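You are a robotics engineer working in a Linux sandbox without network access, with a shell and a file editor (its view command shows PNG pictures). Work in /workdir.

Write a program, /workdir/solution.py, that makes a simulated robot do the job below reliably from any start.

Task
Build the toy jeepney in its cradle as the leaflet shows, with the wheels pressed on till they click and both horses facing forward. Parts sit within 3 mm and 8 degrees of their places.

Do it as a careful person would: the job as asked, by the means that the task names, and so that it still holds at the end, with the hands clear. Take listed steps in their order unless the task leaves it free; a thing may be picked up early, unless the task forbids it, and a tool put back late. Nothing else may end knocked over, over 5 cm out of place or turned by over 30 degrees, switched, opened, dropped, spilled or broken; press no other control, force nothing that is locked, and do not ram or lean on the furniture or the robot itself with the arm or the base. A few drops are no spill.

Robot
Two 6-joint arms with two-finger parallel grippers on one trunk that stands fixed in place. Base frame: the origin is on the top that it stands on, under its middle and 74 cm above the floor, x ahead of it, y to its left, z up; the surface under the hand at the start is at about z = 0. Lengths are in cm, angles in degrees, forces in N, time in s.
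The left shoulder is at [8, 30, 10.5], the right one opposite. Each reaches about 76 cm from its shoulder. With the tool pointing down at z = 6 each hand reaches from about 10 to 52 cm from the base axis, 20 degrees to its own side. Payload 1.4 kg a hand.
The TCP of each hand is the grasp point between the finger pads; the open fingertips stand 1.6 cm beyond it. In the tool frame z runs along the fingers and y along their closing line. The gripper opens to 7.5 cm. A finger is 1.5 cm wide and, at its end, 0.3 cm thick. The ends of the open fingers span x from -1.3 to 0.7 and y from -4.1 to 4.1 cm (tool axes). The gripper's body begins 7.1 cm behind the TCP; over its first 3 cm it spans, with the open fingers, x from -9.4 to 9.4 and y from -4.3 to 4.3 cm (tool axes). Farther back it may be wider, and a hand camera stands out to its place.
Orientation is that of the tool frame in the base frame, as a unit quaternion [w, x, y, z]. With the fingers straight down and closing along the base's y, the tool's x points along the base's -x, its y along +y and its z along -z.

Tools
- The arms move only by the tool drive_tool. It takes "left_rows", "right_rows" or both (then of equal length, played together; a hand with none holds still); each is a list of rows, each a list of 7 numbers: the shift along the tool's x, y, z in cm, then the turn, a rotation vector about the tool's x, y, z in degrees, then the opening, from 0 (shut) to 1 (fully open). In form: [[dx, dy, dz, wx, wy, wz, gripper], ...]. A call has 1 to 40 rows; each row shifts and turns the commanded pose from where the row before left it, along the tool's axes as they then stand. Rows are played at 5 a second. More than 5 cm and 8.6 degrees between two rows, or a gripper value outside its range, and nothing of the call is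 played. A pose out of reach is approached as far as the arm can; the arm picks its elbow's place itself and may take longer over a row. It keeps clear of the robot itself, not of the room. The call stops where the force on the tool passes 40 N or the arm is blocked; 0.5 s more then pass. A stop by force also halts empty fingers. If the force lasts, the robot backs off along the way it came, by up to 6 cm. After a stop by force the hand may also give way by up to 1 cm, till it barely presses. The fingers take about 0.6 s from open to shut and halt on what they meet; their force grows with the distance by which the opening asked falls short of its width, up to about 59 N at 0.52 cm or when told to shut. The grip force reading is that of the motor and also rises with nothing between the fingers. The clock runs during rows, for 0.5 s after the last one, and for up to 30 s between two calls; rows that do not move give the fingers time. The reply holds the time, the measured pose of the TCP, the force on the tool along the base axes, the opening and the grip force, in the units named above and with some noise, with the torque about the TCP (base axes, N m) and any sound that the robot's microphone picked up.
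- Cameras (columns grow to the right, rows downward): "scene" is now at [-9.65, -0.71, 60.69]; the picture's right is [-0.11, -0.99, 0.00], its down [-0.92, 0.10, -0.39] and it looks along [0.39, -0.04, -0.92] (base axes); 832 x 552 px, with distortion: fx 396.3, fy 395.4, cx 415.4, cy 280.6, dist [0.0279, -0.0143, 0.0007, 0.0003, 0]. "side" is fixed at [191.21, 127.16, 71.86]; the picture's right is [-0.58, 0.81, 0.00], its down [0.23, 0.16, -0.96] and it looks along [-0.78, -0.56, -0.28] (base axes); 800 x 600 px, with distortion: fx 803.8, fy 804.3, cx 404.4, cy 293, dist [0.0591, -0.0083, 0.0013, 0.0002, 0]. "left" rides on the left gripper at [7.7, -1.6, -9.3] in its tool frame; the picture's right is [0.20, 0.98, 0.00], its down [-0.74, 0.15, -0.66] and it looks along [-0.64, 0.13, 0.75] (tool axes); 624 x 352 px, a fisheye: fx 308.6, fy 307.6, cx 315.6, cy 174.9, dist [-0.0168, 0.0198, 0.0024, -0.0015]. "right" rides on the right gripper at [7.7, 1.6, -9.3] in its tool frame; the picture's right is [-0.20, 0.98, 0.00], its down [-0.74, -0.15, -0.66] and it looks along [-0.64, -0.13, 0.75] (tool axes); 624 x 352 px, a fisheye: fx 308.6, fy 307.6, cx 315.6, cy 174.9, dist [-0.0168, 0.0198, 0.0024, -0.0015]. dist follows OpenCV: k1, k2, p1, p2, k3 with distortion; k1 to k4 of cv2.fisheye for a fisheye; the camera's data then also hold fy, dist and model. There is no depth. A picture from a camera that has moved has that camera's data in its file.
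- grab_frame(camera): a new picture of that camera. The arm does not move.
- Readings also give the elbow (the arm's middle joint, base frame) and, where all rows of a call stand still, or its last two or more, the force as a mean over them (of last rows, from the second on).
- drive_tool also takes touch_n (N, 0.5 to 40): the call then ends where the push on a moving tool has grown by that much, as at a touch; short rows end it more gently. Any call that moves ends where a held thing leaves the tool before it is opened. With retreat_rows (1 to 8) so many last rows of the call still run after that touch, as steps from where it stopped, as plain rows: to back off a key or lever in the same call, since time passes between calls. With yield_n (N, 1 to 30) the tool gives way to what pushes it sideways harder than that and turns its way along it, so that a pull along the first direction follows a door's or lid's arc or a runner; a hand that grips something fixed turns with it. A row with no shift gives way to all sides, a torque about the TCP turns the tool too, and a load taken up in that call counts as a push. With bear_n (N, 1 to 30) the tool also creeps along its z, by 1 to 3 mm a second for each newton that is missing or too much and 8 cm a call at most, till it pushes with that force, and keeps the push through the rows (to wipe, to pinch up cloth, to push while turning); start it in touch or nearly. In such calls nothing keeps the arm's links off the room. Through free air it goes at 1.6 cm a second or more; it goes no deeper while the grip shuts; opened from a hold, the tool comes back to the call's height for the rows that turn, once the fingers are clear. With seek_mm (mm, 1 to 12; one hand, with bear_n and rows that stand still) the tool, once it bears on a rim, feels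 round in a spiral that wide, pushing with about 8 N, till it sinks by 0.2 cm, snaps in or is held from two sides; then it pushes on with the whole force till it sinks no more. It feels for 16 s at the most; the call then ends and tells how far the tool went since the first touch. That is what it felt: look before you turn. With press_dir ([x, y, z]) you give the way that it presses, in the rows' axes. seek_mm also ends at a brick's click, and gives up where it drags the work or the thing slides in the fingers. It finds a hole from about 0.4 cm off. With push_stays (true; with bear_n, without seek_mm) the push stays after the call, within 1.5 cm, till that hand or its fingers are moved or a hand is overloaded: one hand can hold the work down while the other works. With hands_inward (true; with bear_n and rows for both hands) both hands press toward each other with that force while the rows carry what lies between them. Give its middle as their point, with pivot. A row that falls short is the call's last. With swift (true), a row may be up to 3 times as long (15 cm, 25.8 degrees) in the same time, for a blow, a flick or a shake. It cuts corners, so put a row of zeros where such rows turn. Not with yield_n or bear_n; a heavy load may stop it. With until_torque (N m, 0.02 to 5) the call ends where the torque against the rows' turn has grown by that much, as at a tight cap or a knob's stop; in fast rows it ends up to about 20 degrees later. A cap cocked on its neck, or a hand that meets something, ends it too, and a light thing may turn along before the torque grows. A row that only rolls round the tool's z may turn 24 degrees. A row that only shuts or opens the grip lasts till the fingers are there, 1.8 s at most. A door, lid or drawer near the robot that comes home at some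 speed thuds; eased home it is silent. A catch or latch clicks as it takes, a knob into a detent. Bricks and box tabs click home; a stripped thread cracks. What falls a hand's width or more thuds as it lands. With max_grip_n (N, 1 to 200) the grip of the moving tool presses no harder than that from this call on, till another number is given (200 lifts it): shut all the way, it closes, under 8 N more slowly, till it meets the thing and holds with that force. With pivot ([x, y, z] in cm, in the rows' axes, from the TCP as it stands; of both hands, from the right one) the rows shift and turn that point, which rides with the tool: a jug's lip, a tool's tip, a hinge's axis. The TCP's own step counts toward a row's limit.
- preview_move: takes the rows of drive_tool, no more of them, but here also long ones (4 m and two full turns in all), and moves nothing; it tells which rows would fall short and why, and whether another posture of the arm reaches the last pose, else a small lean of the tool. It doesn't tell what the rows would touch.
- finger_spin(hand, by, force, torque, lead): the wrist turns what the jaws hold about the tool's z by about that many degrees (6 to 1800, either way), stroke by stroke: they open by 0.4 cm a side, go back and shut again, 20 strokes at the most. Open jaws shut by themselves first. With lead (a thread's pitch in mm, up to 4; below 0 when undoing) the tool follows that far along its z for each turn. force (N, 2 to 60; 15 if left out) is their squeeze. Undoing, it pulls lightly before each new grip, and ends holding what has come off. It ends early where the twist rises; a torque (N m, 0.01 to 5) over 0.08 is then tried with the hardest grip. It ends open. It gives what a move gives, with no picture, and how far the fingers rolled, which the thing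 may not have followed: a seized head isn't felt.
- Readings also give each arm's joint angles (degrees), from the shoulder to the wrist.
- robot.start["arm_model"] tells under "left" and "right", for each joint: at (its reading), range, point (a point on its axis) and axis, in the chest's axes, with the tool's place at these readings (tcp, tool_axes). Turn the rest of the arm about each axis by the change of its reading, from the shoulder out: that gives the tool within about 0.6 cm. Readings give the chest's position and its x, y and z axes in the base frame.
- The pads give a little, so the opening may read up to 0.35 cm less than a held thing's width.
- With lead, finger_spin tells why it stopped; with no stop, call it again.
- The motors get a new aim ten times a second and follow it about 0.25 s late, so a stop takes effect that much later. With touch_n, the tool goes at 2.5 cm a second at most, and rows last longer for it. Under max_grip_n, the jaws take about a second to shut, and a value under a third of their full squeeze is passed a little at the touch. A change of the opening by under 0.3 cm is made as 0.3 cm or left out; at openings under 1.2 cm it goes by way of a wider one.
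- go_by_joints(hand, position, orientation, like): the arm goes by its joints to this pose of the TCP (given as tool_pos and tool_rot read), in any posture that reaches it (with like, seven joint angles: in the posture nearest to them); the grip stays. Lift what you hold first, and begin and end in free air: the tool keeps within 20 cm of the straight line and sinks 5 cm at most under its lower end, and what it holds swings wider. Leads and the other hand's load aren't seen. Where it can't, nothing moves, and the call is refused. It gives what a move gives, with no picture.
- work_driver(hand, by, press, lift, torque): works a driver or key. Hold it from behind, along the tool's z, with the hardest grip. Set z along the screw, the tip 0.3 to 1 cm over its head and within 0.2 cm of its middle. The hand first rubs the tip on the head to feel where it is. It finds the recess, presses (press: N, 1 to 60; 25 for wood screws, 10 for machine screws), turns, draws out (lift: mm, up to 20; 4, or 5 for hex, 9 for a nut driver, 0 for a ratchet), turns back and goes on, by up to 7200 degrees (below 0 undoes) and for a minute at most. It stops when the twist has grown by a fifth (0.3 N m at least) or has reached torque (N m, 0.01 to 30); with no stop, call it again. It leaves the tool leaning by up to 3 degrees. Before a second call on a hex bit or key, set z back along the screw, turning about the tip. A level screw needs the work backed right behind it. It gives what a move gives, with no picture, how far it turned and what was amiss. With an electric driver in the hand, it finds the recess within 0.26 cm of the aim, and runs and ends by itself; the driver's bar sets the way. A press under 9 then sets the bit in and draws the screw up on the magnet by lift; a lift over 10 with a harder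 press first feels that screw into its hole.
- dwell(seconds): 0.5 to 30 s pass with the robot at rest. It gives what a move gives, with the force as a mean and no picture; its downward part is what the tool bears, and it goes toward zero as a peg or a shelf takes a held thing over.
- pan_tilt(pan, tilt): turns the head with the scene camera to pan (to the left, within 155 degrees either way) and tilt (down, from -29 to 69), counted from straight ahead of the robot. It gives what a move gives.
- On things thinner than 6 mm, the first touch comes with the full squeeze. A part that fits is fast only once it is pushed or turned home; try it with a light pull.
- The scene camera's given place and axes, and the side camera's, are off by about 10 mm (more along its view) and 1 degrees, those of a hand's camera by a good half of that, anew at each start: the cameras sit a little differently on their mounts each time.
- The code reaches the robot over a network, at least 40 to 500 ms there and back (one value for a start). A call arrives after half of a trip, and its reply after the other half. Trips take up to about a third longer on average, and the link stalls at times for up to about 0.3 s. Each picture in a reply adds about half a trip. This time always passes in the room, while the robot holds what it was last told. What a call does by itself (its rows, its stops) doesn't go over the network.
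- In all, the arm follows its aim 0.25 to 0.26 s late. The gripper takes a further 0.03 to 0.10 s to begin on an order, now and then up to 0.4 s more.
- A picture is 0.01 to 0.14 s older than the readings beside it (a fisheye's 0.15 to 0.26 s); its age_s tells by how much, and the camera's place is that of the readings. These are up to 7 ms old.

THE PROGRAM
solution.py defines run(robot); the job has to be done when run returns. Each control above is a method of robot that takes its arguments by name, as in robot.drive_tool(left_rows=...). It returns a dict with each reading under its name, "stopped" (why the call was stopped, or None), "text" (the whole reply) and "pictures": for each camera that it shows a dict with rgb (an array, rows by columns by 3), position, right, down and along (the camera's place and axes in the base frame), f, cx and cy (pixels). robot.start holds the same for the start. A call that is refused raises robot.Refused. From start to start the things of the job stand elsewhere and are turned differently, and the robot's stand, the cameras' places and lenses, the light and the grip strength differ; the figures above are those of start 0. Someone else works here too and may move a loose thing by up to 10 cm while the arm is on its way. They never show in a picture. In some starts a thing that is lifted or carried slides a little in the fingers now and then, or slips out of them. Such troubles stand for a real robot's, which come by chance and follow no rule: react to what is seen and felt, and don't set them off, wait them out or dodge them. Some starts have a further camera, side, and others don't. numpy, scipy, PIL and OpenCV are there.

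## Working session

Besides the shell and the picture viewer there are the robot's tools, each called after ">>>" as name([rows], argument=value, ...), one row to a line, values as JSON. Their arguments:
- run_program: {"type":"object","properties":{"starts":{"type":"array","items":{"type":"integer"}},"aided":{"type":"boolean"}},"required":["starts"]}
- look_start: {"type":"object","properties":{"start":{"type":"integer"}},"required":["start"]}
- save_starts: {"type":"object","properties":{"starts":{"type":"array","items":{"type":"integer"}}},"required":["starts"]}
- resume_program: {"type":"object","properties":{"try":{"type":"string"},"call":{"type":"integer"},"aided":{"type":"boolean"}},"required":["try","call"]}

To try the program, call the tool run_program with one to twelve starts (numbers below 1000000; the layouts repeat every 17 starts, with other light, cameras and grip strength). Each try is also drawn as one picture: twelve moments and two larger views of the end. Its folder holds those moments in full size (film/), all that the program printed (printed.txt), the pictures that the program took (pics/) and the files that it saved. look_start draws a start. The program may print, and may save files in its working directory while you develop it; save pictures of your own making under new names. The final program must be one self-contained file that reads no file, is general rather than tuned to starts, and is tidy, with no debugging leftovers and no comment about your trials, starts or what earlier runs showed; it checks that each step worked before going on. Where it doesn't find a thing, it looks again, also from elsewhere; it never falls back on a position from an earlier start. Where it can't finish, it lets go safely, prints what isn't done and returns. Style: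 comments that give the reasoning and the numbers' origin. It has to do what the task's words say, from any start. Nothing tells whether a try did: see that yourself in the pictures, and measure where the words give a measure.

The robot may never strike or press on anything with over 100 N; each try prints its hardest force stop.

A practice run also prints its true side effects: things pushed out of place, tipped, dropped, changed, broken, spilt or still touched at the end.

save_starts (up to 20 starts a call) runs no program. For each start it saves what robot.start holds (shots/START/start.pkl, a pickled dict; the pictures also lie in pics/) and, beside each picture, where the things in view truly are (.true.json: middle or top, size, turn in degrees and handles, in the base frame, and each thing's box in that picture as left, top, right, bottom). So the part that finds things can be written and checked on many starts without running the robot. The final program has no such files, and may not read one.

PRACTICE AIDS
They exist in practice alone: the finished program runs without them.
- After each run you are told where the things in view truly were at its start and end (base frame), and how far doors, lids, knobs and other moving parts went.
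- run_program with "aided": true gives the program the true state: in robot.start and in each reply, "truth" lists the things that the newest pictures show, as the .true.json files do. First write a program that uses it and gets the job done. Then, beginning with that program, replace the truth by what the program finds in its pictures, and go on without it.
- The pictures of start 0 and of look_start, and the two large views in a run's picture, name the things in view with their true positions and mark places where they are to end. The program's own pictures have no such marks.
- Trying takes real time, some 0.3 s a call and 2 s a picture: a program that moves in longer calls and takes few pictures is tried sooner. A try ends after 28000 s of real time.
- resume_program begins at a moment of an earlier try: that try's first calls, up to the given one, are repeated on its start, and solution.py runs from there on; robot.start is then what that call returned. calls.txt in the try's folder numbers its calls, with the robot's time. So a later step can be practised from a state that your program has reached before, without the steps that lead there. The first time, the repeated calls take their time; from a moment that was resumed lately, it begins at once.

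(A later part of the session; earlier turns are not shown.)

```bash
cd /workdir && ls -la . src runs && cat src/a_geom.py
```

```text
.:
total 160
drwxr-xr-x  9 agent agent  4096 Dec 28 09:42 .
drwxr-xr-x 22 root  root   4096 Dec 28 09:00 ..
drwxr-xr-x  2 agent agent  4096 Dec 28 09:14 __pycache__
-rw-r--r--  1 agent agent 11168 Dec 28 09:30 cal1.pkl
-rw-r--r--  1 agent agent  5052 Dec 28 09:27 cal1.py
-rw-r--r--  1 agent agent   448 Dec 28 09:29 cal2.py
-rw-r--r--  1 agent agent  6771 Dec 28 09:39 cal3.pkl
-rw-r--r--  1 agent agent  3901 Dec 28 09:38 cal3.py
-rw-r--r--  1 agent agent   240 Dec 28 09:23 crop.py
-rw-r--r--  1 agent agent  1436 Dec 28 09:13 dev.py
-rw-r--r--  1 agent agent  2075 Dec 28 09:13 gen1.py
-rw-r--r--  1 agent agent  1729 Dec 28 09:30 gen2.py
-rw-r--r--  1 agent agent  2195 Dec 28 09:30 kerr.py
-rw-r--r--  1 agent agent  1467 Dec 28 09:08 kin.py
-rw-r--r--  1 agent agent   675 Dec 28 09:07 lay.py
-rw-r--r--  1 agent agent   407 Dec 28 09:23 mont.py
-rw-r--r--  1 agent agent  4084 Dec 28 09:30 par.pkl
-rw-r--r--  1 agent agent  6845 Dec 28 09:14 path1.pkl
-rw-r--r--  1 agent agent   596 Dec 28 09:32 path2.pkl
drwxr-xr-x  2 agent agent  4096 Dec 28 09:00 pics
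-rw-r--r--  1 agent agent  4812 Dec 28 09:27 pm.py
-rw-r--r--  1 agent agent  1301 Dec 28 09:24 rect.py
drwxr-xr-x  6 agent agent  4096 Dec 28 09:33 runs
drwxr-xr-x 19 agent agent  4096 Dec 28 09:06 shots
-rw-r--r--  1 agent agent  1463 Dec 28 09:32 solution.py
drwxr-xr-x  2 agent agent  4096 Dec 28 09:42 src
drwxr-xr-x  3 agent agent  4096 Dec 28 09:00 start0
-rw-r--r--  1 agent agent   872 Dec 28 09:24 t1.py
-rw-r--r--  1 agent agent   624 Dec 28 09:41 t2.py
-rw-r--r--  1 agent agent   523 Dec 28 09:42 t3.py
drwxr-xr-x  2 agent agent  4096 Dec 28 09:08 v
-rw-r--r--  1 agent agent  5754 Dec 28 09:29 vis0.py

runs:
total 24
drwxr-xr-x 6 agent agent 4096 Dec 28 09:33 .
drwxr-xr-x 9 agent agent 4096 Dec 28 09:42 ..
drwxr-xr-x 3 agent agent 4096 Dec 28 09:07 002_start10
drwxr-xr-x 4 agent agent 4096 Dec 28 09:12 003_start10
drwxr-xr-x 4 agent agent 4096 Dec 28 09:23 004_start10
drwxr-xr-x 4 agent agent 4096 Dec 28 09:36 005_start10

src:
total 28
drwxr-xr-x 2 agent agent 4096 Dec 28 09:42 .
drwxr-xr-x 9 agent agent 4096 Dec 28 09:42 ..
-rw-r--r-- 1 agent agent 6260 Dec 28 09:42 a_geom.py
-rw-r--r-- 1 agent agent 5927 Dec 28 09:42 b_kit.py
-rw-r--r-- 1 agent agent 3332 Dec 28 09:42 d_arm.py
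import itertools

import cv2
import numpy as np
from scipy.spatial.transform import Rotation

# ----------------------------------------------------------------------------------------------
# Poses are 4 x 4 matrices; lengths are in cm and angles in radians unless a name says degrees.
# ----------------------------------------------------------------------------------------------
DEG = np.pi / 180
UP = np.array([0.0, 0.0, 1.0])


def rot(v):
    return cv2.Rodrigues(np.asarray(v, float))[0]


def rotvec(R):
    return Rotation.from_matrix(R).as_rotvec()


def pose(R=None, p=(0, 0, 0)):
    T = np.eye(4)
    if R is not None:
        T[:3, :3] = R
    T[:3, 3] = p
    return T


def shift(x, y=None, z=None):
    return pose(None, x if y is None else (x, y, z))


def flat(x, y, yaw, z=0.0):
    return pose(rot([0, 0, yaw]), (x, y, z))


def inv(T):
    return pose(T[:3, :3].T, -T[:3, :3].T @ T[:3, 3])


def apply(T, P):
    return np.asarray(P) @ T[:3, :3].T + T[:3, 3]


def twist(d):
    """The pose for a small step d = (shift, rotation vector)."""
    return pose(rot(d[3:]), d[:3])


def untwist(T):
    return np.r_[T[:3, 3], rotvec(T[:3, :3])]


def yaw_of(T):
    return np.arctan2(T[1, 0] - T[0, 1], T[0, 0] + T[1, 1])


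def unit(v):
    return v / (np.linalg.norm(v, axis=-1, keepdims=True) + 1e-12)


# ----------------------------------------------------------------------------------------------
# Shapes: every thing is a union of convex solids, each with a colour class.
# ----------------------------------------------------------------------------------------------
TABLE, BLACK, CHROME, WOOD, RED, YELLOW, BLUE, GREEN, ANY, FINGER, PAPER = range(11)


def prism(outline, axis, lo, hi, colour, far=None, smooth=False):
    """An outline in the two other axes, drawn out along `axis`; `far` is its shape at `hi`."""
    rings = [np.insert(np.array(o, float), axis, v, axis=1)
             for o, v in ((outline, lo), (outline if far is None else far, hi))]
    return rings[0], rings[1], colour, smooth


def box(x0, x1, y0, y1, z0, z1, colour):
    return prism([(x0, y0), (x1, y0), (x1, y1), (x0, y1)], 2, z0, z1, colour)


def rod(centre, radius, axis, lo, hi, colour, far=None, sides=12):
    a = (np.arange(sides) + 0.5) * 2 * np.pi / sides
    ring = np.c_[np.cos(a), np.sin(a)] / np.sqrt(np.cos(np.pi / sides))
    return prism(centre + radius * ring, axis, lo, hi, colour,
                 centre + (far or radius) * ring, smooth=True)


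def socket(x, y, half_x, half_y, wall, z0, z1, colour):
    """Four walls round an opening of the given half sizes."""
    X, Y = half_x + wall, half_y + wall
    return [box(x - X, x + X, y + s * half_y, y + s * Y, z0, z1, colour) for s in (-1, 1)] + \
           [box(x + s * half_x, x + s * X, y - half_y, y + half_y, z0, z1, colour) for s in (-1, 1)]


class Shape:
    """The faces of some solids, for casting rays, and their edges, for matching with pictures."""

    def __init__(self, solids):
        self.solids = solids
        normals, offsets, colours, first, edges = [], [], [], [], []
        for index, (a, b, colour, smooth) in enumerate(solids):
            n, k = len(a), sum(map(len, normals))
            a1, b1 = np.roll(a, -1, 0), np.roll(b, -1, 0)
            N = unit(np.vstack([np.cross(b1 - a, b - a1), np.cross(a, a1).sum(0), np.cross(b, b1).sum(0)]))
            on = np.vstack([(a + a1 + b + b1) / 4, a.mean(0), b.mean(0)])
            N *= np.sign(((on - (a + b).mean(0) / 2) * N).sum(1))[:, None]
            normals.append(N)
            offsets.append((N * on).sum(1))
            colours += [colour] * (n + 2)
            first.append(k)
            for i in range(n):
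                edges += [(a[i], a1[i], k + i, k + n, False, index), (b[i], b1[i], k + i, k + n + 1, False, index),
                          (a[i], b[i], k + i, k + (i - 1) % n, smooth, index)]
        self.normal, self.offset = np.vstack(normals), np.concatenate(offsets)
        self.colour, self.first = np.array(colours), np.array(first + [len(colours)])
        self.a, self.b, self.face1, self.face2, self.smooth, self.owner = map(np.array, zip(*edges))
        corners = [np.vstack(s[:2]) for s in solids]
        self.lo, self.hi = np.array([c.min(0) for c in corners]), np.array([c.max(0) for c in corners])
        self.centre = (self.lo.min(0) + self.hi.max(0)) / 2
        self.radius = np.linalg.norm(self.hi.max(0) - self.centre)

    def cast(self, eye, rays):
        """Distance to the first face that each unit ray meets (inf for none), and that face."""
        depth, face = np.full(len(rays), np.inf), np.zeros(len(rays), int)
        step = 1 / (rays.T + 1e-12)
        near, far = np.zeros((len(self.lo), len(rays))), np.inf
        for k in range(3):
            t0, t1 = np.outer(self.lo[:, k] - eye[k], step[k]), np.outer(self.hi[:, k] - eye[k], step[k])
            near, far = np.maximum(near, np.minimum(t0, t1)), np.minimum(far, np.maximum(t0, t1))
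        in_bounds = near <= far
        for s in np.flatnonzero(in_bounds.any(1)):
            i, f = np.flatnonzero(in_bounds[s]), slice(self.first[s], self.first[s + 1])
            slope = rays[i] @ self.normal[f].T + 1e-12
            t = (self.offset[f] - self.normal[f] @ eye) / slope
            entries = np.where(slope < 0, t, -np.inf)
            entry = entries.max(1)
            hit = (entry < np.where(slope > 0, t, np.inf).min(1)) & (entry > 0) & (entry < depth[i])
            depth[i[hit]], face[i[hit]] = entry[hit], entries[hit].argmax(1) + self.first[s]
        return depth, face

    def distance(self, P):
        """Distance of points from the shape; near corners it errs on the small side."""
        return np.maximum.reduceat(P @ self.normal.T - self.offset, self.first[:-1], axis=1).min(1)

    def skin(self, spacing):
        """Points along all edges, about `spacing` apart."""
        counts = np.ceil(np.linalg.norm(self.b - self.a, axis=1) / spacing).astype(int) + 1
        P = np.vstack([np.linspace(a, b, n) for a, b, n in zip(self.a, self.b, counts)])
        cells = np.rint(P / (0.7 * spacing))
        outer_first = np.argsort(-np.linalg.norm(P - self.centre, axis=1))
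        return P[outer_first][np.unique(cells[outer_first], axis=0, return_index=True)[1]]
```

```bash
cd /workdir && cat src/b_kit.py src/d_arm.py
```

```text
# ----------------------------------------------------------------------------------------------
# The kit, as measured from close pictures. Each part's frame has the jeepney's front towards -x
# and z = 0 at its underside; a wheel's origin is its middle, with the hub towards +y.
# ----------------------------------------------------------------------------------------------
SIDES = (-1, 1)
DECK, RAIL_TOP, WALL = 4.78, 5.52, 0.22
AXLES_X, AXLE_Z, AXLE_TIP, COLLAR = (-8.9, 7.1), 3.0, 5.4, 4.33
BOARD_TOP = 0.8


def chassis_solids():
    solids = [box(-12.5, 12.33, -4.21, 4.21, 3.7, DECK, BLACK),
              box(-13.31, -12.76, -4.4, 4.4, 3.41, 4.46, CHROME),      # bumper
              box(12.33, 13.41, -1.7, 1.7, 3.75, 3.95, CHROME),        # rear step
              box(-11.55, 11.37, -2.6, 2.6, 0, 1.94, WOOD),            # cradle
              box(-11.55, 11.37, -2.6, 2.6, 1.94, 3.7, ANY)]
    solids += socket(-4.41, 0, 0.48, 3.18, WALL, DECK, RAIL_TOP, CHROME)
    for s in SIDES:
        solids += socket(4.2, s * 3.54, 7.63, 0.47, WALL, DECK, RAIL_TOP, CHROME)
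        for x in AXLES_X:
            solids += [box(x - 0.75, x + 0.75, s * 2.6, s * 4.2, 2.25, 3.7, BLACK),
                       rod((x, AXLE_Z), 0.59, 1, s * 4.2, s * COLLAR, CHROME),
                       rod((x, AXLE_Z), 0.28, 1, s * COLLAR, s * AXLE_TIP, CHROME, 0.24, 8)]
    for peg in [(2.2, 1.95), (2.2, -1.95), (9.2, 1.95), (9.2, -1.95), (-10.6, 0), (-6.8, 0)]:
        solids += [rod(peg, 0.29, 2, DECK, 5.39, WOOD, sides=10), rod(peg, 0.29, 2, 5.39, 5.62, WOOD, 0.18, 10)]
    return solids


def board_slots(side):
    """Kind, place and half opening of the slots in the parts board on that side of the chassis."""
    def slot(kind, x, y, degrees, z, half):
        return kind, flat(x, side * y, degrees * DEG, z), half
    hub_out = 0 if side > 0 else 180
    return [slot("wheel", -8.5, -4.0, hub_out, 3.0, (1.76, 0.84)), slot("wheel", 0, -4.0, hub_out, 3.0, (1.76, 0.84)),
            slot("panel", -4.0, 4.0, 0, BOARD_TOP, (7.66, 0.49)),
            slot("horse", 9.55, 4.8, 90 * side, BOARD_TOP, (0.48, 1.04)),
            slot("windscreen", 9.5, -3.0, 0, BOARD_TOP, (0.5, 3.2))]


def board_solids(side):
    solids = [box(-12.42, 12.42, -6.43, 6.43, 0, BOARD_TOP, WOOD)]
    for _, T, half in board_slots(side):
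        solids += socket(*T[:2, 3], *half, WALL, BOARD_TOP, 1.52, WOOD)
    return solids


def bonnet_solids():
    solids = [box(-3.47, 3.57, -2.73, 2.73, 0, 3.31, RED), box(-3.63, -3.47, -1.49, 1.49, 0.53, 2.9, ANY)]
    for s in SIDES:
        solids += [box(-2.86, 2.71, s * 2.73, s * 5.59, 0.78, 1.02, YELLOW),
                   rod((s * 2.16, 2.2), 0.47, 0, -3.75, -3.47, CHROME)]
        solids += socket(-1.79, s * 1.6, 1.02, 0.51, 0.2, 3.31, 4.02, CHROME)
    return solids


def roof_solids():
    solids = [box(-8.94, 8.94, -4.28, 4.28, 0.54, 1.16, BLUE), box(-2.61, 5.26, -1.93, 1.93, 1.16, 2.9, WOOD)]
    solids += [box(x - 0.13, x + 0.13, -1.95, 1.95, 1.16, 2.92, BLACK) for x in (-0.9, 3.53)]
    solids += socket(-7.25, 0, 0.48, 2.8, WALL, 1.16, 1.76, CHROME)
    for s in SIDES:
        solids += [box(-8.59, 9.0, s * 4.04, s * 4.29, 0, 0.54, YELLOW),
                   box(-5.65, 8.29, s * 3.84, s * 4.15, 1.16, 1.63, CHROME)]
    return solids


def panel_solids():
    bands = [(0, 0.8, ANY), (0.8, 2.23, RED), (2.23, 2.55, YELLOW), (2.55, 3.18, CHROME), (5.47, 6.17, YELLOW)]
    return [box(-7.46, 7.46, -0.33, 0.33, *band) for band in bands] + \
           [box(x - 0.25, x + 0.25, -0.33, 0.33, 3.18, 5.47, CHROME) for x in (-7.21, -3.6, 0, 3.6, 7.21)]


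def windscreen_solids():
    return [box(-0.33, 0.33, -3.03, 3.03, 0, 3.61, RED), box(-0.33, 0.33, -3.03, 3.03, 5.65, 6.15, RED),
            box(-0.1, 0.1, -2.7, 2.7, 3.61, 5.65, ANY)] + \
           [box(-0.33, 0.33, y - 0.18, y + 0.18, 3.61, 5.65, CHROME) for y in (-2.85, 0, 2.85)]


def horse_solids():
    outlines = [[(-1.05, 0.55), (-0.6, 0.55), (-0.6, 1.4), (-1.05, 1.4)],      # forelegs
                [(0.5, 0.55), (0.9, 0.55), (0.9, 1.4), (0.5, 1.4)],            # hind legs
                [(-1.05, 1.4), (0.9, 1.4), (0.9, 2.35), (-1.05, 2.35)],        # body
                [(-1.05, 2.35), (-0.3, 2.35), (-0.9, 3.52), (-1.12, 2.8)],     # neck
                [(-1.7, 2.9), (-1.45, 2.6), (-1.12, 2.8), (-0.9, 3.52)],       # head
                [(0.9, 1.8), (1.38, 1.25), (1.42, 1.55), (0.9, 2.25)]]         # tail
    return [box(-0.9, 0.9, -0.38, 0.38, 0, 0.55, CHROME)] + [prism(o, 1, -0.29, 0.29, CHROME) for o in outlines]


SHAPES = {kind: Shape(solids) for kind, solids in {
    "chassis": chassis_solids(), "left board": board_solids(-1), "right board": board_solids(1),
    "bonnet": bonnet_solids(), "roof": roof_solids(), "panel": panel_solids(),
    "windscreen": windscreen_solids(), "horse": horse_solids(),
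    "wheel": [rod((0, 0), 2.18, 1, -0.58, 0.58, BLACK, sides=24), rod((0, 0), 1.33, 1, 0.58, 0.62, YELLOW, sides=16),
              rod((0, 0), 0.79, 1, 0.62, 0.66, CHROME)],
    "bench": [box(-4.97, 4.97, -0.78, 0.78, 0, 1.23, WOOD), box(-4.91, 4.91, -0.74, 0.74, 1.23, 2.12, GREEN)],
    "sign": [box(-0.33, 0.33, -2.56, 2.56, 0, 2.59, YELLOW)],
    "leaflet": [prism([(-9.65, 0), (9.65, 0), (0.3, 26.5), (-0.3, 26.5)], 1, -21, 21, PAPER)],
}.items()}


def hand_solids(width):
    """Both fingers and their slides in the tool frame: wedges with a straight front edge at +x."""
    sections = [(1.6, -0.68, 0, 0.29), (-1.04, -2.92, 0.06, 0.73), (-4.7, -6.25, 0.3, 2.25), (-6.6, -8.6, 0.3, 2.6)]
    solids = [box(-9.0, 0.9, -4.3, 4.3, -9.0, -5.7, FINGER)]
    for s in SIDES:
        rings = [[(x, s * (width / 2 + y)) for x, y in ((0.54, inner), (0.54, outer), (back, outer), (back, inner))]
                 for _, back, inner, outer in sections]
        solids += [prism(rings[k], 2, sections[k][0], sections[k + 1][0], FINGER, rings[k + 1]) for k in range(3)]
    return solids


# ----------------------------------------------------------------------------------------------
# Kinematics. Joints here are (slew, shoulder, elbow, pitch, swing, roll), alike for both arms,
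# with swing 0 for a straight wrist. The lengths are those of robot.start["arm_model"].
# ----------------------------------------------------------------------------------------------
SHOULDER, UPPER_ARM, WRIST = (2.0, 10.5), 26.4, 7.4
FOREARM, FOREARM_RISE = np.hypot(24.5, 6.0), np.arctan2(6.0, 24.5)
WRIST_IN_TOOL = np.array([-4.41, 0, -16.63])
LEVEL_TOOL = np.array([[0.0, 0, 1], [0, 1, 0], [-1, 0, 0]])


def turns(axis, angles):
    R = np.zeros((len(angles), 3, 3))
    i, j = (axis + 1) % 3, (axis + 2) % 3
    R[:, axis, axis] = 1
    R[:, i, i] = R[:, j, j] = np.cos(angles)
    R[:, j, i], R[:, i, j] = np.sin(angles), -np.sin(angles)
    return R


class Linkage:
    """Forward and inverse kinematics of one arm, for many postures at once."""

    def __init__(self, model):
        used = [0, 1, 3, 4, 5, 6]
        self.foot = np.r_[model["point"][0][:2], 0.0]
        spans = np.array(model["range"])[used] - np.array([0, 0, 0, 0, 90, 0])[:, None]
        spans[0] *= model["axis"][0][2]
        self.low, self.high = np.sort(spans * DEG, axis=1).T

    def forward(self, q):
        """Tool poses; the places of shoulder, elbow, pitch joint and wrist; the swing axis."""
        q = np.atleast_2d(q)
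        slew = turns(2, q[:, 0])
        forearm, pitch = q[:, 1] + q[:, 2] - np.pi / 2 - FOREARM_RISE, q[:, 1:4].sum(1) - np.pi / 2
        joints = [self.foot + slew @ np.array([SHOULDER[0], 0, SHOULDER[1]])]
        for length, dip in ((UPPER_ARM, q[:, 1] - np.pi / 2), (FOREARM, forearm), (WRIST, pitch)):
            link = slew @ turns(1, dip)
            joints.append(joints[-1] + length * link[:, :, 0])
        T = np.tile(np.eye(4), (len(q), 1, 1))
        T[:, :3, :3] = link @ turns(2, q[:, 4]) @ turns(0, q[:, 5]) @ LEVEL_TOOL
        T[:, :3, 3] = joints[-1] - T[:, :3, :3] @ WRIST_IN_TOOL
        return T, np.stack(joints, 1), link[:, :, 2]

    def inverse(self, T):
        """Joints for tool poses, and how far (rad) each stays from the limits: below 0, out of reach."""
        T = np.reshape(T, (-1, 4, 4))
        w = T[:, :3, 3] + T[:, :3, :3] @ WRIST_IN_TOOL - self.foot
        middle = (self.low[0] + self.high[0]) / 2
        slew = (np.arctan2(w[:, 1], w[:, 0]) - middle + np.pi) % (2 * np.pi) + middle - np.pi
        R = turns(2, -slew) @ T[:, :3, :3] @ LEVEL_TOOL.T
        pitch, swing = np.arctan2(-R[:, 2, 0], R[:, 0, 0]), np.arcsin(np.clip(R[:, 1, 0], -1, 1))
        roll = np.arctan2(-R[:, 1, 2], R[:, 1, 1])
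        out = np.hypot(w[:, 0], w[:, 1]) - WRIST * np.cos(pitch) - SHOULDER[0]
        up = w[:, 2] + WRIST * np.sin(pitch) - SHOULDER[1]
        cos_bend = (out ** 2 + up ** 2 - UPPER_ARM ** 2 - FOREARM ** 2) / (2 * UPPER_ARM * FOREARM)
        bend = np.arccos(np.clip(cos_bend, -1, 1))
        shoulder = np.arctan2(out, up) - np.arctan2(FOREARM * np.sin(bend), UPPER_ARM + FOREARM * np.cos(bend))
        elbow = bend + FOREARM_RISE
        q = np.c_[slew, shoulder, elbow, pitch + np.pi / 2 - shoulder - elbow, swing, roll]
        room = np.minimum(q - self.low, self.high - q).min(1)
        return q, np.where(np.abs(cos_bend) < 1, np.minimum(room, bend / 3), -1)
```

```bash
cd /workdir && cat vis0.py cal1.py dev.py lay.py
```

```text
# calibration-time vision core
exec(open('/workdir/src/a_geom.py').read())
class View:
    def __init__(s,p,white=None):
        s.p=p; s.rgb=p['rgb']; s.h,s.w=s.rgb.shape[:2]
        s.T=pose(Rotation.from_matrix(np.array([p['right'],p['down'],p['along']]).T).as_matrix(),p['position'])
        s.f=np.array([p['f'],p['fy']]); s.c=np.array([p['cx'],p['cy']]); s.k=np.array(p['dist'])
        im=s.rgb.astype(np.float32); g=cv2.GaussianBlur(im,(0,0),2)[::4,::4]
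        m=(g[...,1]>g[...,0]*1.02)&(g[...,1]>70)&(g[...,1]<g[...,0]*1.3)
        m&=g[...,1]>=np.percentile(g[...,1][m],60)
        t=np.median(g[m],0)
        s.im=im*np.float32(200/t[1])*np.float32(np.array([.91,1,.9])/np.array([.93,1,.87]))
        s.like=classes(s.im)
    def project(s,P):
        r=np.hypot(P[...,0],P[...,1])+1e-9; th=np.arctan2(r,P[...,2]); k=s.k; t2=th*th
        return (th*(1+t2*(k[0]+t2*(k[1]+t2*(k[2]+t2*k[3]))))/r)[...,None]*P[...,:2]*s.f+s.c
    def rays(s,px):
        u=(px-s.c)/s.f; d=np.linalg.norm(u,axis=-1)+1e-9; th=d; k=s.k
        for _ in range(3):
            t2=th*th; th=d/(1+t2*(k[0]+t2*(k[1]+t2*(k[2]+t2*k[3]))))
        return np.concatenate([u*(np.sin(th)/d)[...,None],np.cos(th)[...,None]],-1)
def classes(im):
    hsv=cv2.cvtColor(cv2.GaussianBlur(im,(0,0),0.6)+np.float32(4),cv2.COLOR_RGB2HSV); H,S,V=hsv[...,0],hsv[...,1],hsv[...,2]
    up=lambda x,a,b: np.clip((x-a)/(b-a),0,1)
    hue=lambda c,a,b: up(np.abs((H-c+180)%360-180),b,a)
    L=np.zeros(im.shape[:2]+(10,),np.float32)
    L[...,TABLE]=hue(120,45,70)*up(S,.5,.35)*up(V,45,90)
    L[...,BLACK]=up(V,135,85)*up(S*V,32,18)
    L[...,FINGER]=L[...,BLACK]
    L[...,CHROME]=0.25+0.45*up(V,60,130)*up(S,.5,.25)
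    L[...,WOOD]=hue(34,7,16)*up(S,.22,.38)*up(V,25,50)*up(S,.95,.75)
    L[...,RED]=hue(2,12,22)*up(S,.25,.45)*up(V,25,50)
    L[...,YELLOW]=hue(48,7,14)*up(S,.28,.45)*up(V,35,70)
    L[...,BLUE]=hue(222,20,35)*up(S,.15,.35)*up(V,15,35)
    L[...,GREEN]=hue(140,20,35)*up(S,.3,.48)*up(V,15,35)
    L[...,ANY]=0.5
    return L
def cast(scene,view,px):
    """scene: list of (shape, pose in camera frame)"""
    rays=view.rays(px); n=len(rays); depth=np.full(n,np.inf); who=np.full(n,-1); col=np.full(n,TABLE); nor=np.zeros((n,3))
    for j,(sh,T) in enumerate(scene):
        c=apply(T,sh.centre); al=rays@c
        i=np.flatnonzero((c@c-al*al<sh.radius**2)&(al>-sh.radius))
        if not len(i): continue
        d,f=sh.cast(inv(T)[:3,3],rays[i]@T[:3,:3]); m=d<depth[i]; i=i[m]; f=f[m]
        depth[i]=d[m]; who[i]=j; col[i]=sh.colour[f]; nor[i]=sh.normal[f]@T[:3,:3].T
    return depth,who,col,nor
class S: pass
def samples(scene,view,j,gap=4.0):
    sh,T=scene[j]; eye=inv(T)[:3,3]
    front=sh.normal@eye>sh.offset; f1,f2=front[sh.face1],front[sh.face2]
    e=np.flatnonzero(np.where(sh.smooth,f1!=f2,f1|f2))
    A,B=apply(T,sh.a[e]),apply(T,sh.b[e])
    ln=np.linalg.norm(unit(A)-unit(B),axis=1)*view.f[0]
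    n=np.floor(ln/gap+np.random.default_rng(0).uniform(0,1,len(e))).astype(int)
    k=np.repeat(np.arange(len(e)),n); t=(np.arange(n.sum())-np.repeat(np.cumsum(n)-n,n)+.5)/n[k]
    P=A[k]+(B-A)[k]*t[:,None]; px=view.project(P); tan=unit(view.project(P+unit(B-A)[k]*.01)-px)
    m=(P[:,2]>1)&(px>5).all(1)&(px<[view.w-6,view.h-6]).all(1)&(np.linalg.norm(px-view.c,axis=1)<325)
    k,t,P,px,tan=k[m],t[m],P[m],px[m],tan[m]; nr=tan@np.array([[0,1.],[-1,0]])
    d,w,c,N=[x.reshape(2,len(px),*x.shape[1:]) for x in cast(scene,view,np.vstack([px-.7*nr,px+.7*nr]))]
    dist=np.linalg.norm(P,axis=1)
    own=(w==j)&(np.abs(d-dist)<0.25)
    m=own.any(0)&(d.min(0)>dist-.25)&((c[0]!=c[1])|((N[0]*N[1]).sum(1)<.8)|(np.abs(np.minimum(d[0],99)-np.minimum(d[1],99))>.4))
    s=S(); s.e=e[k[m]]; s.t=t[m]; s.P=apply(inv(T),P[m]); s.px=px[m]; s.n=nr[m]; s.col=c[:,m]; s.who=w[:,m]; s.crease=(own.all(0)&(c[0]==c[1]))[m]
    return s
def lookup(img,px):
    return cv2.remap(img,px[...,0].astype(np.float32),px[...,1].astype(np.float32),cv2.INTER_LINEAR,borderMode=cv2.BORDER_REPLICATE)
def like(view,px,col):
    x=np.clip(np.rint(px[...,0]).astype(int),0,view.w-1); y=np.clip(np.rint(px[...,1]).astype(int),0,view.h-1)
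    return view.like[y,x,col]
def measure(view,s,px,R):
    o=np.arange(-R-1.5,R+1.51,.5); tan=s.n@np.array([[0,-1.],[1,0]])
    Q=px[:,None]+o[None,:,None]*s.n[:,None]
    I=sum(lookup(view.im,Q+a*tan[:,None]) for a in (-1.5,0,1.5))/3
    D=I[:,4:]-I[:,:-4]+I[:,3:-1]-I[:,1:-3]; g=np.linalg.norm(D,axis=2)/1.5; o=o[2:-2]; Q=Q[:,2:-2]
    a,b,c=g[:,:-2],g[:,1:-1],g[:,2:]; o=o[1:-1]; Q=Q[:,1:-1]; D=D[:,1:-1].sum(2)
    sub=o+.25*(a-c)/np.minimum(a-2*b+c,-1e-6)
    (aa,ab),(ba,bb)=[[like(view,Q+e*s.n[:,None],s.col[k][:,None]) for e in(-1.7,1.7)] for k in(0,1)]
    fit=aa*bb*np.where(aa-ab+bb-ba<-.1,.05,1)
    dark=np.isin(s.col,(BLACK,FINGER)); sign=(dark[0].astype(int)-dark[1])[:,None]
    sc=((b>=a)&(b>c))*b*b/(b*b+(20+.12*I[:,3:-3].mean(2))**2)*(.1+np.sqrt(fit))*np.where(aa-ab+bb-ba<-.1,.3,1)*np.where(sign*D<0,.1,1)
    i=(sc*np.exp(-.5*(o/(.7*R))**2)).argmax(1); r=np.arange(len(px))
    return np.clip(sub[r,i],-R,R),sc[r,i]
def jac(view,P,centre=0):
    """d pixel / d (shift, turn about centre), P in camera frame"""
    p0=view.project(P); Jp=np.stack([(view.project(P+1e-3*e)-p0)*1e3 for e in np.eye(3)],-1)
    return np.concatenate([Jp,np.cross((P-centre)[:,None],Jp)],-1)
def draw(view,scene,js=None,scale=1,gam=.75,crop=None):
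    im=cv2.resize((255*(view.rgb/255.)**gam).astype(np.uint8),None,fx=scale,fy=scale,interpolation=cv2.INTER_CUBIC)
    for j in (js if js is not None else range(len(scene))):
        s=samples(scene,view,j,3/scale)
        q=np.rint((s.px+.5)*scale-.5).astype(int); im[q[:,1],q[:,0]]=(255,0,255) if j%2 else (0,255,255)
    if crop: x,y,w,h=[int(c*scale) for c in crop]; im=im[y:y+h,x:x+w]
    return im
from pm import *
from mont import mont
import sys
load()
L=pickle.load(open('runs/004_start10/log.pkl','rb'))
V=[View(g['pictures']['left']) for r,g in L]
mx=np.max([cv2.GaussianBlur(v.rgb,(0,0),1).max(2) for v in V],0); fm=cv2.dilate((mx<125).astype(np.uint8),np.ones((9,9)))>0
OBJ=[('chassis',31.1,35,0,0),('boardL',34,53.3,-3,0),('boardR',34,14.2,-1,0),('panel',30.2,57.5,-3,.8),('panel',29.9,10.3,-1,.8),('screen',43.3,49.7,-3,.8),('bonnet',21.1,73.2,113,0),('roof',21.6,-5.1,132,0),
 ('bench',37.7,67.3,-3,0),('bench',40.1,75.7,96,0),('sign',37.4,26.5,-147,0),('wheel',25.5,49.7,-3,3),('wheel',33.9,49.3,-3,3),('wheel',25.8,18.4,178.5,3),('wheel',34.3,18.2,178.5,3),('horse',43.7,57.4,87,.8),('horse',43.4,9.2,-91,.8)]
T0=[flat(x,y,a*DEG,z) for n,x,y,a,z in OBJ]; names=[o[0] for o in OBJ]
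TO=[t.copy() for t in T0]; TC=[v.T.copy() for v in V]
if os.path.exists('cal1.pkl'): TO,TC=pickle.load(open('cal1.pkl','rb'))
SH={n:shape(n) for n in set(names)}
def scene(i): return [(SH[n],inv(TC[i])@T) for n,T in zip(names,TO)]
def smp(i,j,gap=4):
    s=samples(scene(i),V[i],j,gap); q=s.px.astype(int); m=~fm[q[:,1],q[:,0]]
    for k in('e','t','P','px','n','crease'): setattr(s,k,getattr(s,k)[m])
    s.col=s.col[:,m]; s.who=s.who[:,m]; return s
def near(i): return [j for j in range(len(OBJ)) if np.linalg.norm(TO[j][:3,3]-TC[i][:3,3])<38]
def allsmp(i,gap):
    ss=[smp(i,j,gap) for j in near(i)]; sc=scene(i); s=S()
    s.P=np.vstack([apply(sc[j][1],x.P) for j,x in zip(near(i),ss)]); s.px=np.vstack([x.px for x in ss]); s.n=np.vstack([x.n for x in ss]); s.col=np.hstack([x.col for x in ss]); s.crease=np.hstack([x.crease for x in ss]); return s
def align(i):
    v=V[i]; rng=np.random.default_rng(0); c=np.array([0,0,15.]); keep=v.like
    for blur,off,sg in((5,6,1),(2,3,.3)):
        s=allsmp(i,8); m=s.col[0]!=s.col[1]; J=jac(v,s.P[m],c); v.like=cv2.GaussianBlur(keep,(0,0),blur)
        mu=np.zeros(6); C=np.diag((sg*np.array([.7,.7,.6,.025,.025,.03]))**2)
        for it in range(8):
            X=rng.multivariate_normal(mu,C,300); px=s.px[m]+np.einsum('nak,xk->xna',J,X)
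            f=(like(v,px-off*s.n[m],s.col[0][m])*like(v,px+off*s.n[m],s.col[1][m])).mean(1)
            b=X[np.argsort(-f)[:30]]; mu=b.mean(0); C=.7*np.cov(b.T)+.3*C
        TC[i]=TC[i]@inv(shift(c)@twist(mu)@shift(-c))
    v.like=keep
    for R in(8,6,4,3):
        s=allsmp(i,5); r,w=measure(v,s,s.px,R); J=np.einsum('na,nak->nk',s.n,jac(v,s.P,c)); d=np.zeros(6)
        for it in range(5):
            W=w/(1+((r-J@d)/(R/3))**2)**2; d=np.linalg.solve((J.T*W)@J+np.diag([1,1,1,1e3,1e3,1e3])*30,J.T@(W*r))
        TC[i]=TC[i]@inv(shift(c)@twist(d)@shift(-c))
def bundle(R):
    idx={}; n=0
    for k in PAR:
        for a in PAR[k]: idx[k,a]=n; n+=1
    oo=n; n+=3*len(OBJ); oc=n; n+=6*len(V); rows=[]
    dS={}
    for nm in SH:
        dS[nm]=[]
        for a in PAR[key(nm)]:
            p=dict(PAR[key(nm)]); p[a]+=.01; s=Shape(solids(nm,p)); dS[nm].append(((s.a-SH[nm].a)*100,(s.b-SH[nm].b)*100))
    for i,v in enumerate(V):
        sc=scene(i)
        for j in near(i):
            s=smp(i,j)
            if len(s.px)<5: continue
            T=sc[j][1]; r,w=measure(v,s,s.px,R); w=w*np.where(s.crease,.3,1)
            Jc=np.einsum('na,nak->nk',s.n,jac(v,apply(T,s.P))); Jo=Jc[:,:3]@T[:3,:3]
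            Jp=np.array([(Jo*(da[s.e]*(1-s.t[:,None])+db[s.e]*s.t[:,None])).sum(1) for da,db in dS[names[j]]]).T
            J=np.c_[Jp,Jo[:,:2],np.cross(s.P,Jo)[:,2],Jc]
            rows.append((np.r_[[idx[key(names[j]),a] for a in PAR[key(names[j])]],oo+3*j+np.arange(3),oc+6*i+np.arange(6)],J,r,w,names[j]))
    d=np.zeros(n)
    for it in range(5):
        H=np.zeros((n,n)); b=np.zeros(n)
        for ix,J,r,w,_ in rows:
            W=w/(1+((r-J@d[ix])/(R/3))**2)**2; H[np.ix_(ix,ix)]+=(J.T*W)@J; b[ix]+=J.T@(W*r)
        lam=np.r_[np.full(oo,300.),np.tile([2e4,2e4,1e5],len(OBJ)),np.tile([30,30,30,1e4,1e4,1e4],len(V))]
        for j in range(len(OBJ)):
            e=inv(TO[j])@T0[j]; b[oo+3*j:oo+3*j+3]+=lam[oo:oo+3]*[e[0,3],e[1,3],yaw_of(e)]
        lam[oo+2]=1e9
        for k in FIX: lam[idx[k]]=1e9
        d=np.linalg.solve(H+np.diag(lam),b)
    for (k,a),ix in idx.items(): PAR[k][a]+=d[ix]
    for j in range(len(OBJ)): TO[j]=TO[j]@flat(*d[oo+3*j:oo+3*j+3])
    for i in range(len(V)): TC[i]=TC[i]@inv(twist(d[oc+6*i:oc+6*i+6]))
    for nm in SH: SH[nm]=shape(nm)
    e=np.concatenate([r-J@d[ix] for ix,J,r,w,_ in rows]); w=np.concatenate([x[3] for x in rows]); print(R,len(e),np.median(np.abs(e[w>.3])).round(3),(w*(np.abs(e)<1)).mean().round(3),flush=True)
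FIX=[('board','z')]
def save(): pickle.dump((TO,TC),open('cal1.pkl','wb')); pickle.dump(PAR,open('par.pkl','wb'))
def show():
    for k,v in PAR.items(): print(k,' '.join(f'{a}={b:.2f}' for a,b in v.items()))
if __name__=='__main__':
    for i in range(len(V)): align(i)
    for R in (8,8,6,6): bundle(R)
    for i in range(len(V)): align(i)
    for R in (6,5,4,4,3,3): bundle(R)
    save(); show()
    I=[39,29,34,4,44,14]; mont([draw(V[i],scene(i),None,2,crop=(100,0,430,220)) for i in I],2,I)
import os, sys, time, pickle
import numpy as np
from kin import *
def pose(r,h): return T_of(Rot.from_quat(np.roll(r[h+'_tool_rot'],-1)).as_matrix(),r[h+'_tool_pos'])
def joints(r,h): return np.radians(np.array(r[h+'_joint angles'])[[0,1,3,4,5,6]])
def rows(A,B,g,step=4,ang=8):
    w=rlog(A[:3,:3].T@B[:3,:3]);d=B[:3,3]-A[:3,3]
    n=int(max(1,np.ceil(np.linalg.norm(d)/step),np.ceil(np.degrees(np.linalg.norm(w))/ang)))
    return [[*((A[:3,:3]@rv(w*i/n)).T@d/n),*np.degrees(w/n),g] for i in range(n)]
def tp(p,tilt=0,yaw=0,roll=0): return T_of(rv([0,0,np.radians(yaw)])@rv([0,-np.radians(tilt),0])@np.diag([-1,1,-1.])@rv([0,0,np.radians(roll)]),p)
def camT(p): return T_of(Rot.from_matrix(np.array([p['right'],p['down'],p['along']]).T).as_matrix(),p['position'])
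def inv(T): return T_of(T[:3,:3].T,-T[:3,:3].T@T[:3,3])
def xf(T,P): return P@T[:3,:3].T+T[:3,3]
TOOLPTS=np.array([[x,y,z] for x,Y,z in [(0,4.1,1.6),(2,5,-3),(-2,5,-3),(3.5,6,-7),(-3.5,6,-7),(10,3,-8),(10,3,-12),(4,4,-14),(-4,4,-14),(-8,3,-18),(4,4,-22),(-8,3,-24)] for y in (-Y,0,Y)])
def boxes(things):
    out=[]
    for t in things:
        T=T_of(rv([0,0,np.radians(t['yaw'])]),t['centre']); h=np.array(t['size'])/2
        if t['name']=='toy wheel': h=h[[0,2,1]]
        out.append((inv(T),h))
    return out
def clear(T,B):
    P=xf(T,TOOLPTS); d=P[:,2].min()
    for Ti,h in B: d=min(d,np.linalg.norm(np.maximum(np.abs(xf(Ti,P))-h,0),axis=1).min())
    return d
import json,glob,sys
def things(s):
    T={}
    for f in sorted(glob.glob(f'shots/{s}/pics/*.true.json')):
        for t in json.load(open(f))['things']:
            T[(t['name'],tuple(t['centre']))]=t
    return sorted(T.values(),key=lambda t:t['name'])
if __name__=='__main__':
  names={}
  for s in range(17):
    print(s,' | '.join(f"{t['name'].replace('toy ','')[:7]} {t['centre'][0]:.0f},{t['centre'][1]:.0f},{t['yaw']:.0f}" for t in things(s) if t['name'] not in('toy wheel','toy horse','side panel')))
    for t in things(s): names.setdefault(t['name'],set()).add((tuple(t['size']),tuple(t['foot_top_z']),tuple(t.keys())[6:]))
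  for k,v in names.items(): print(k,v)
```

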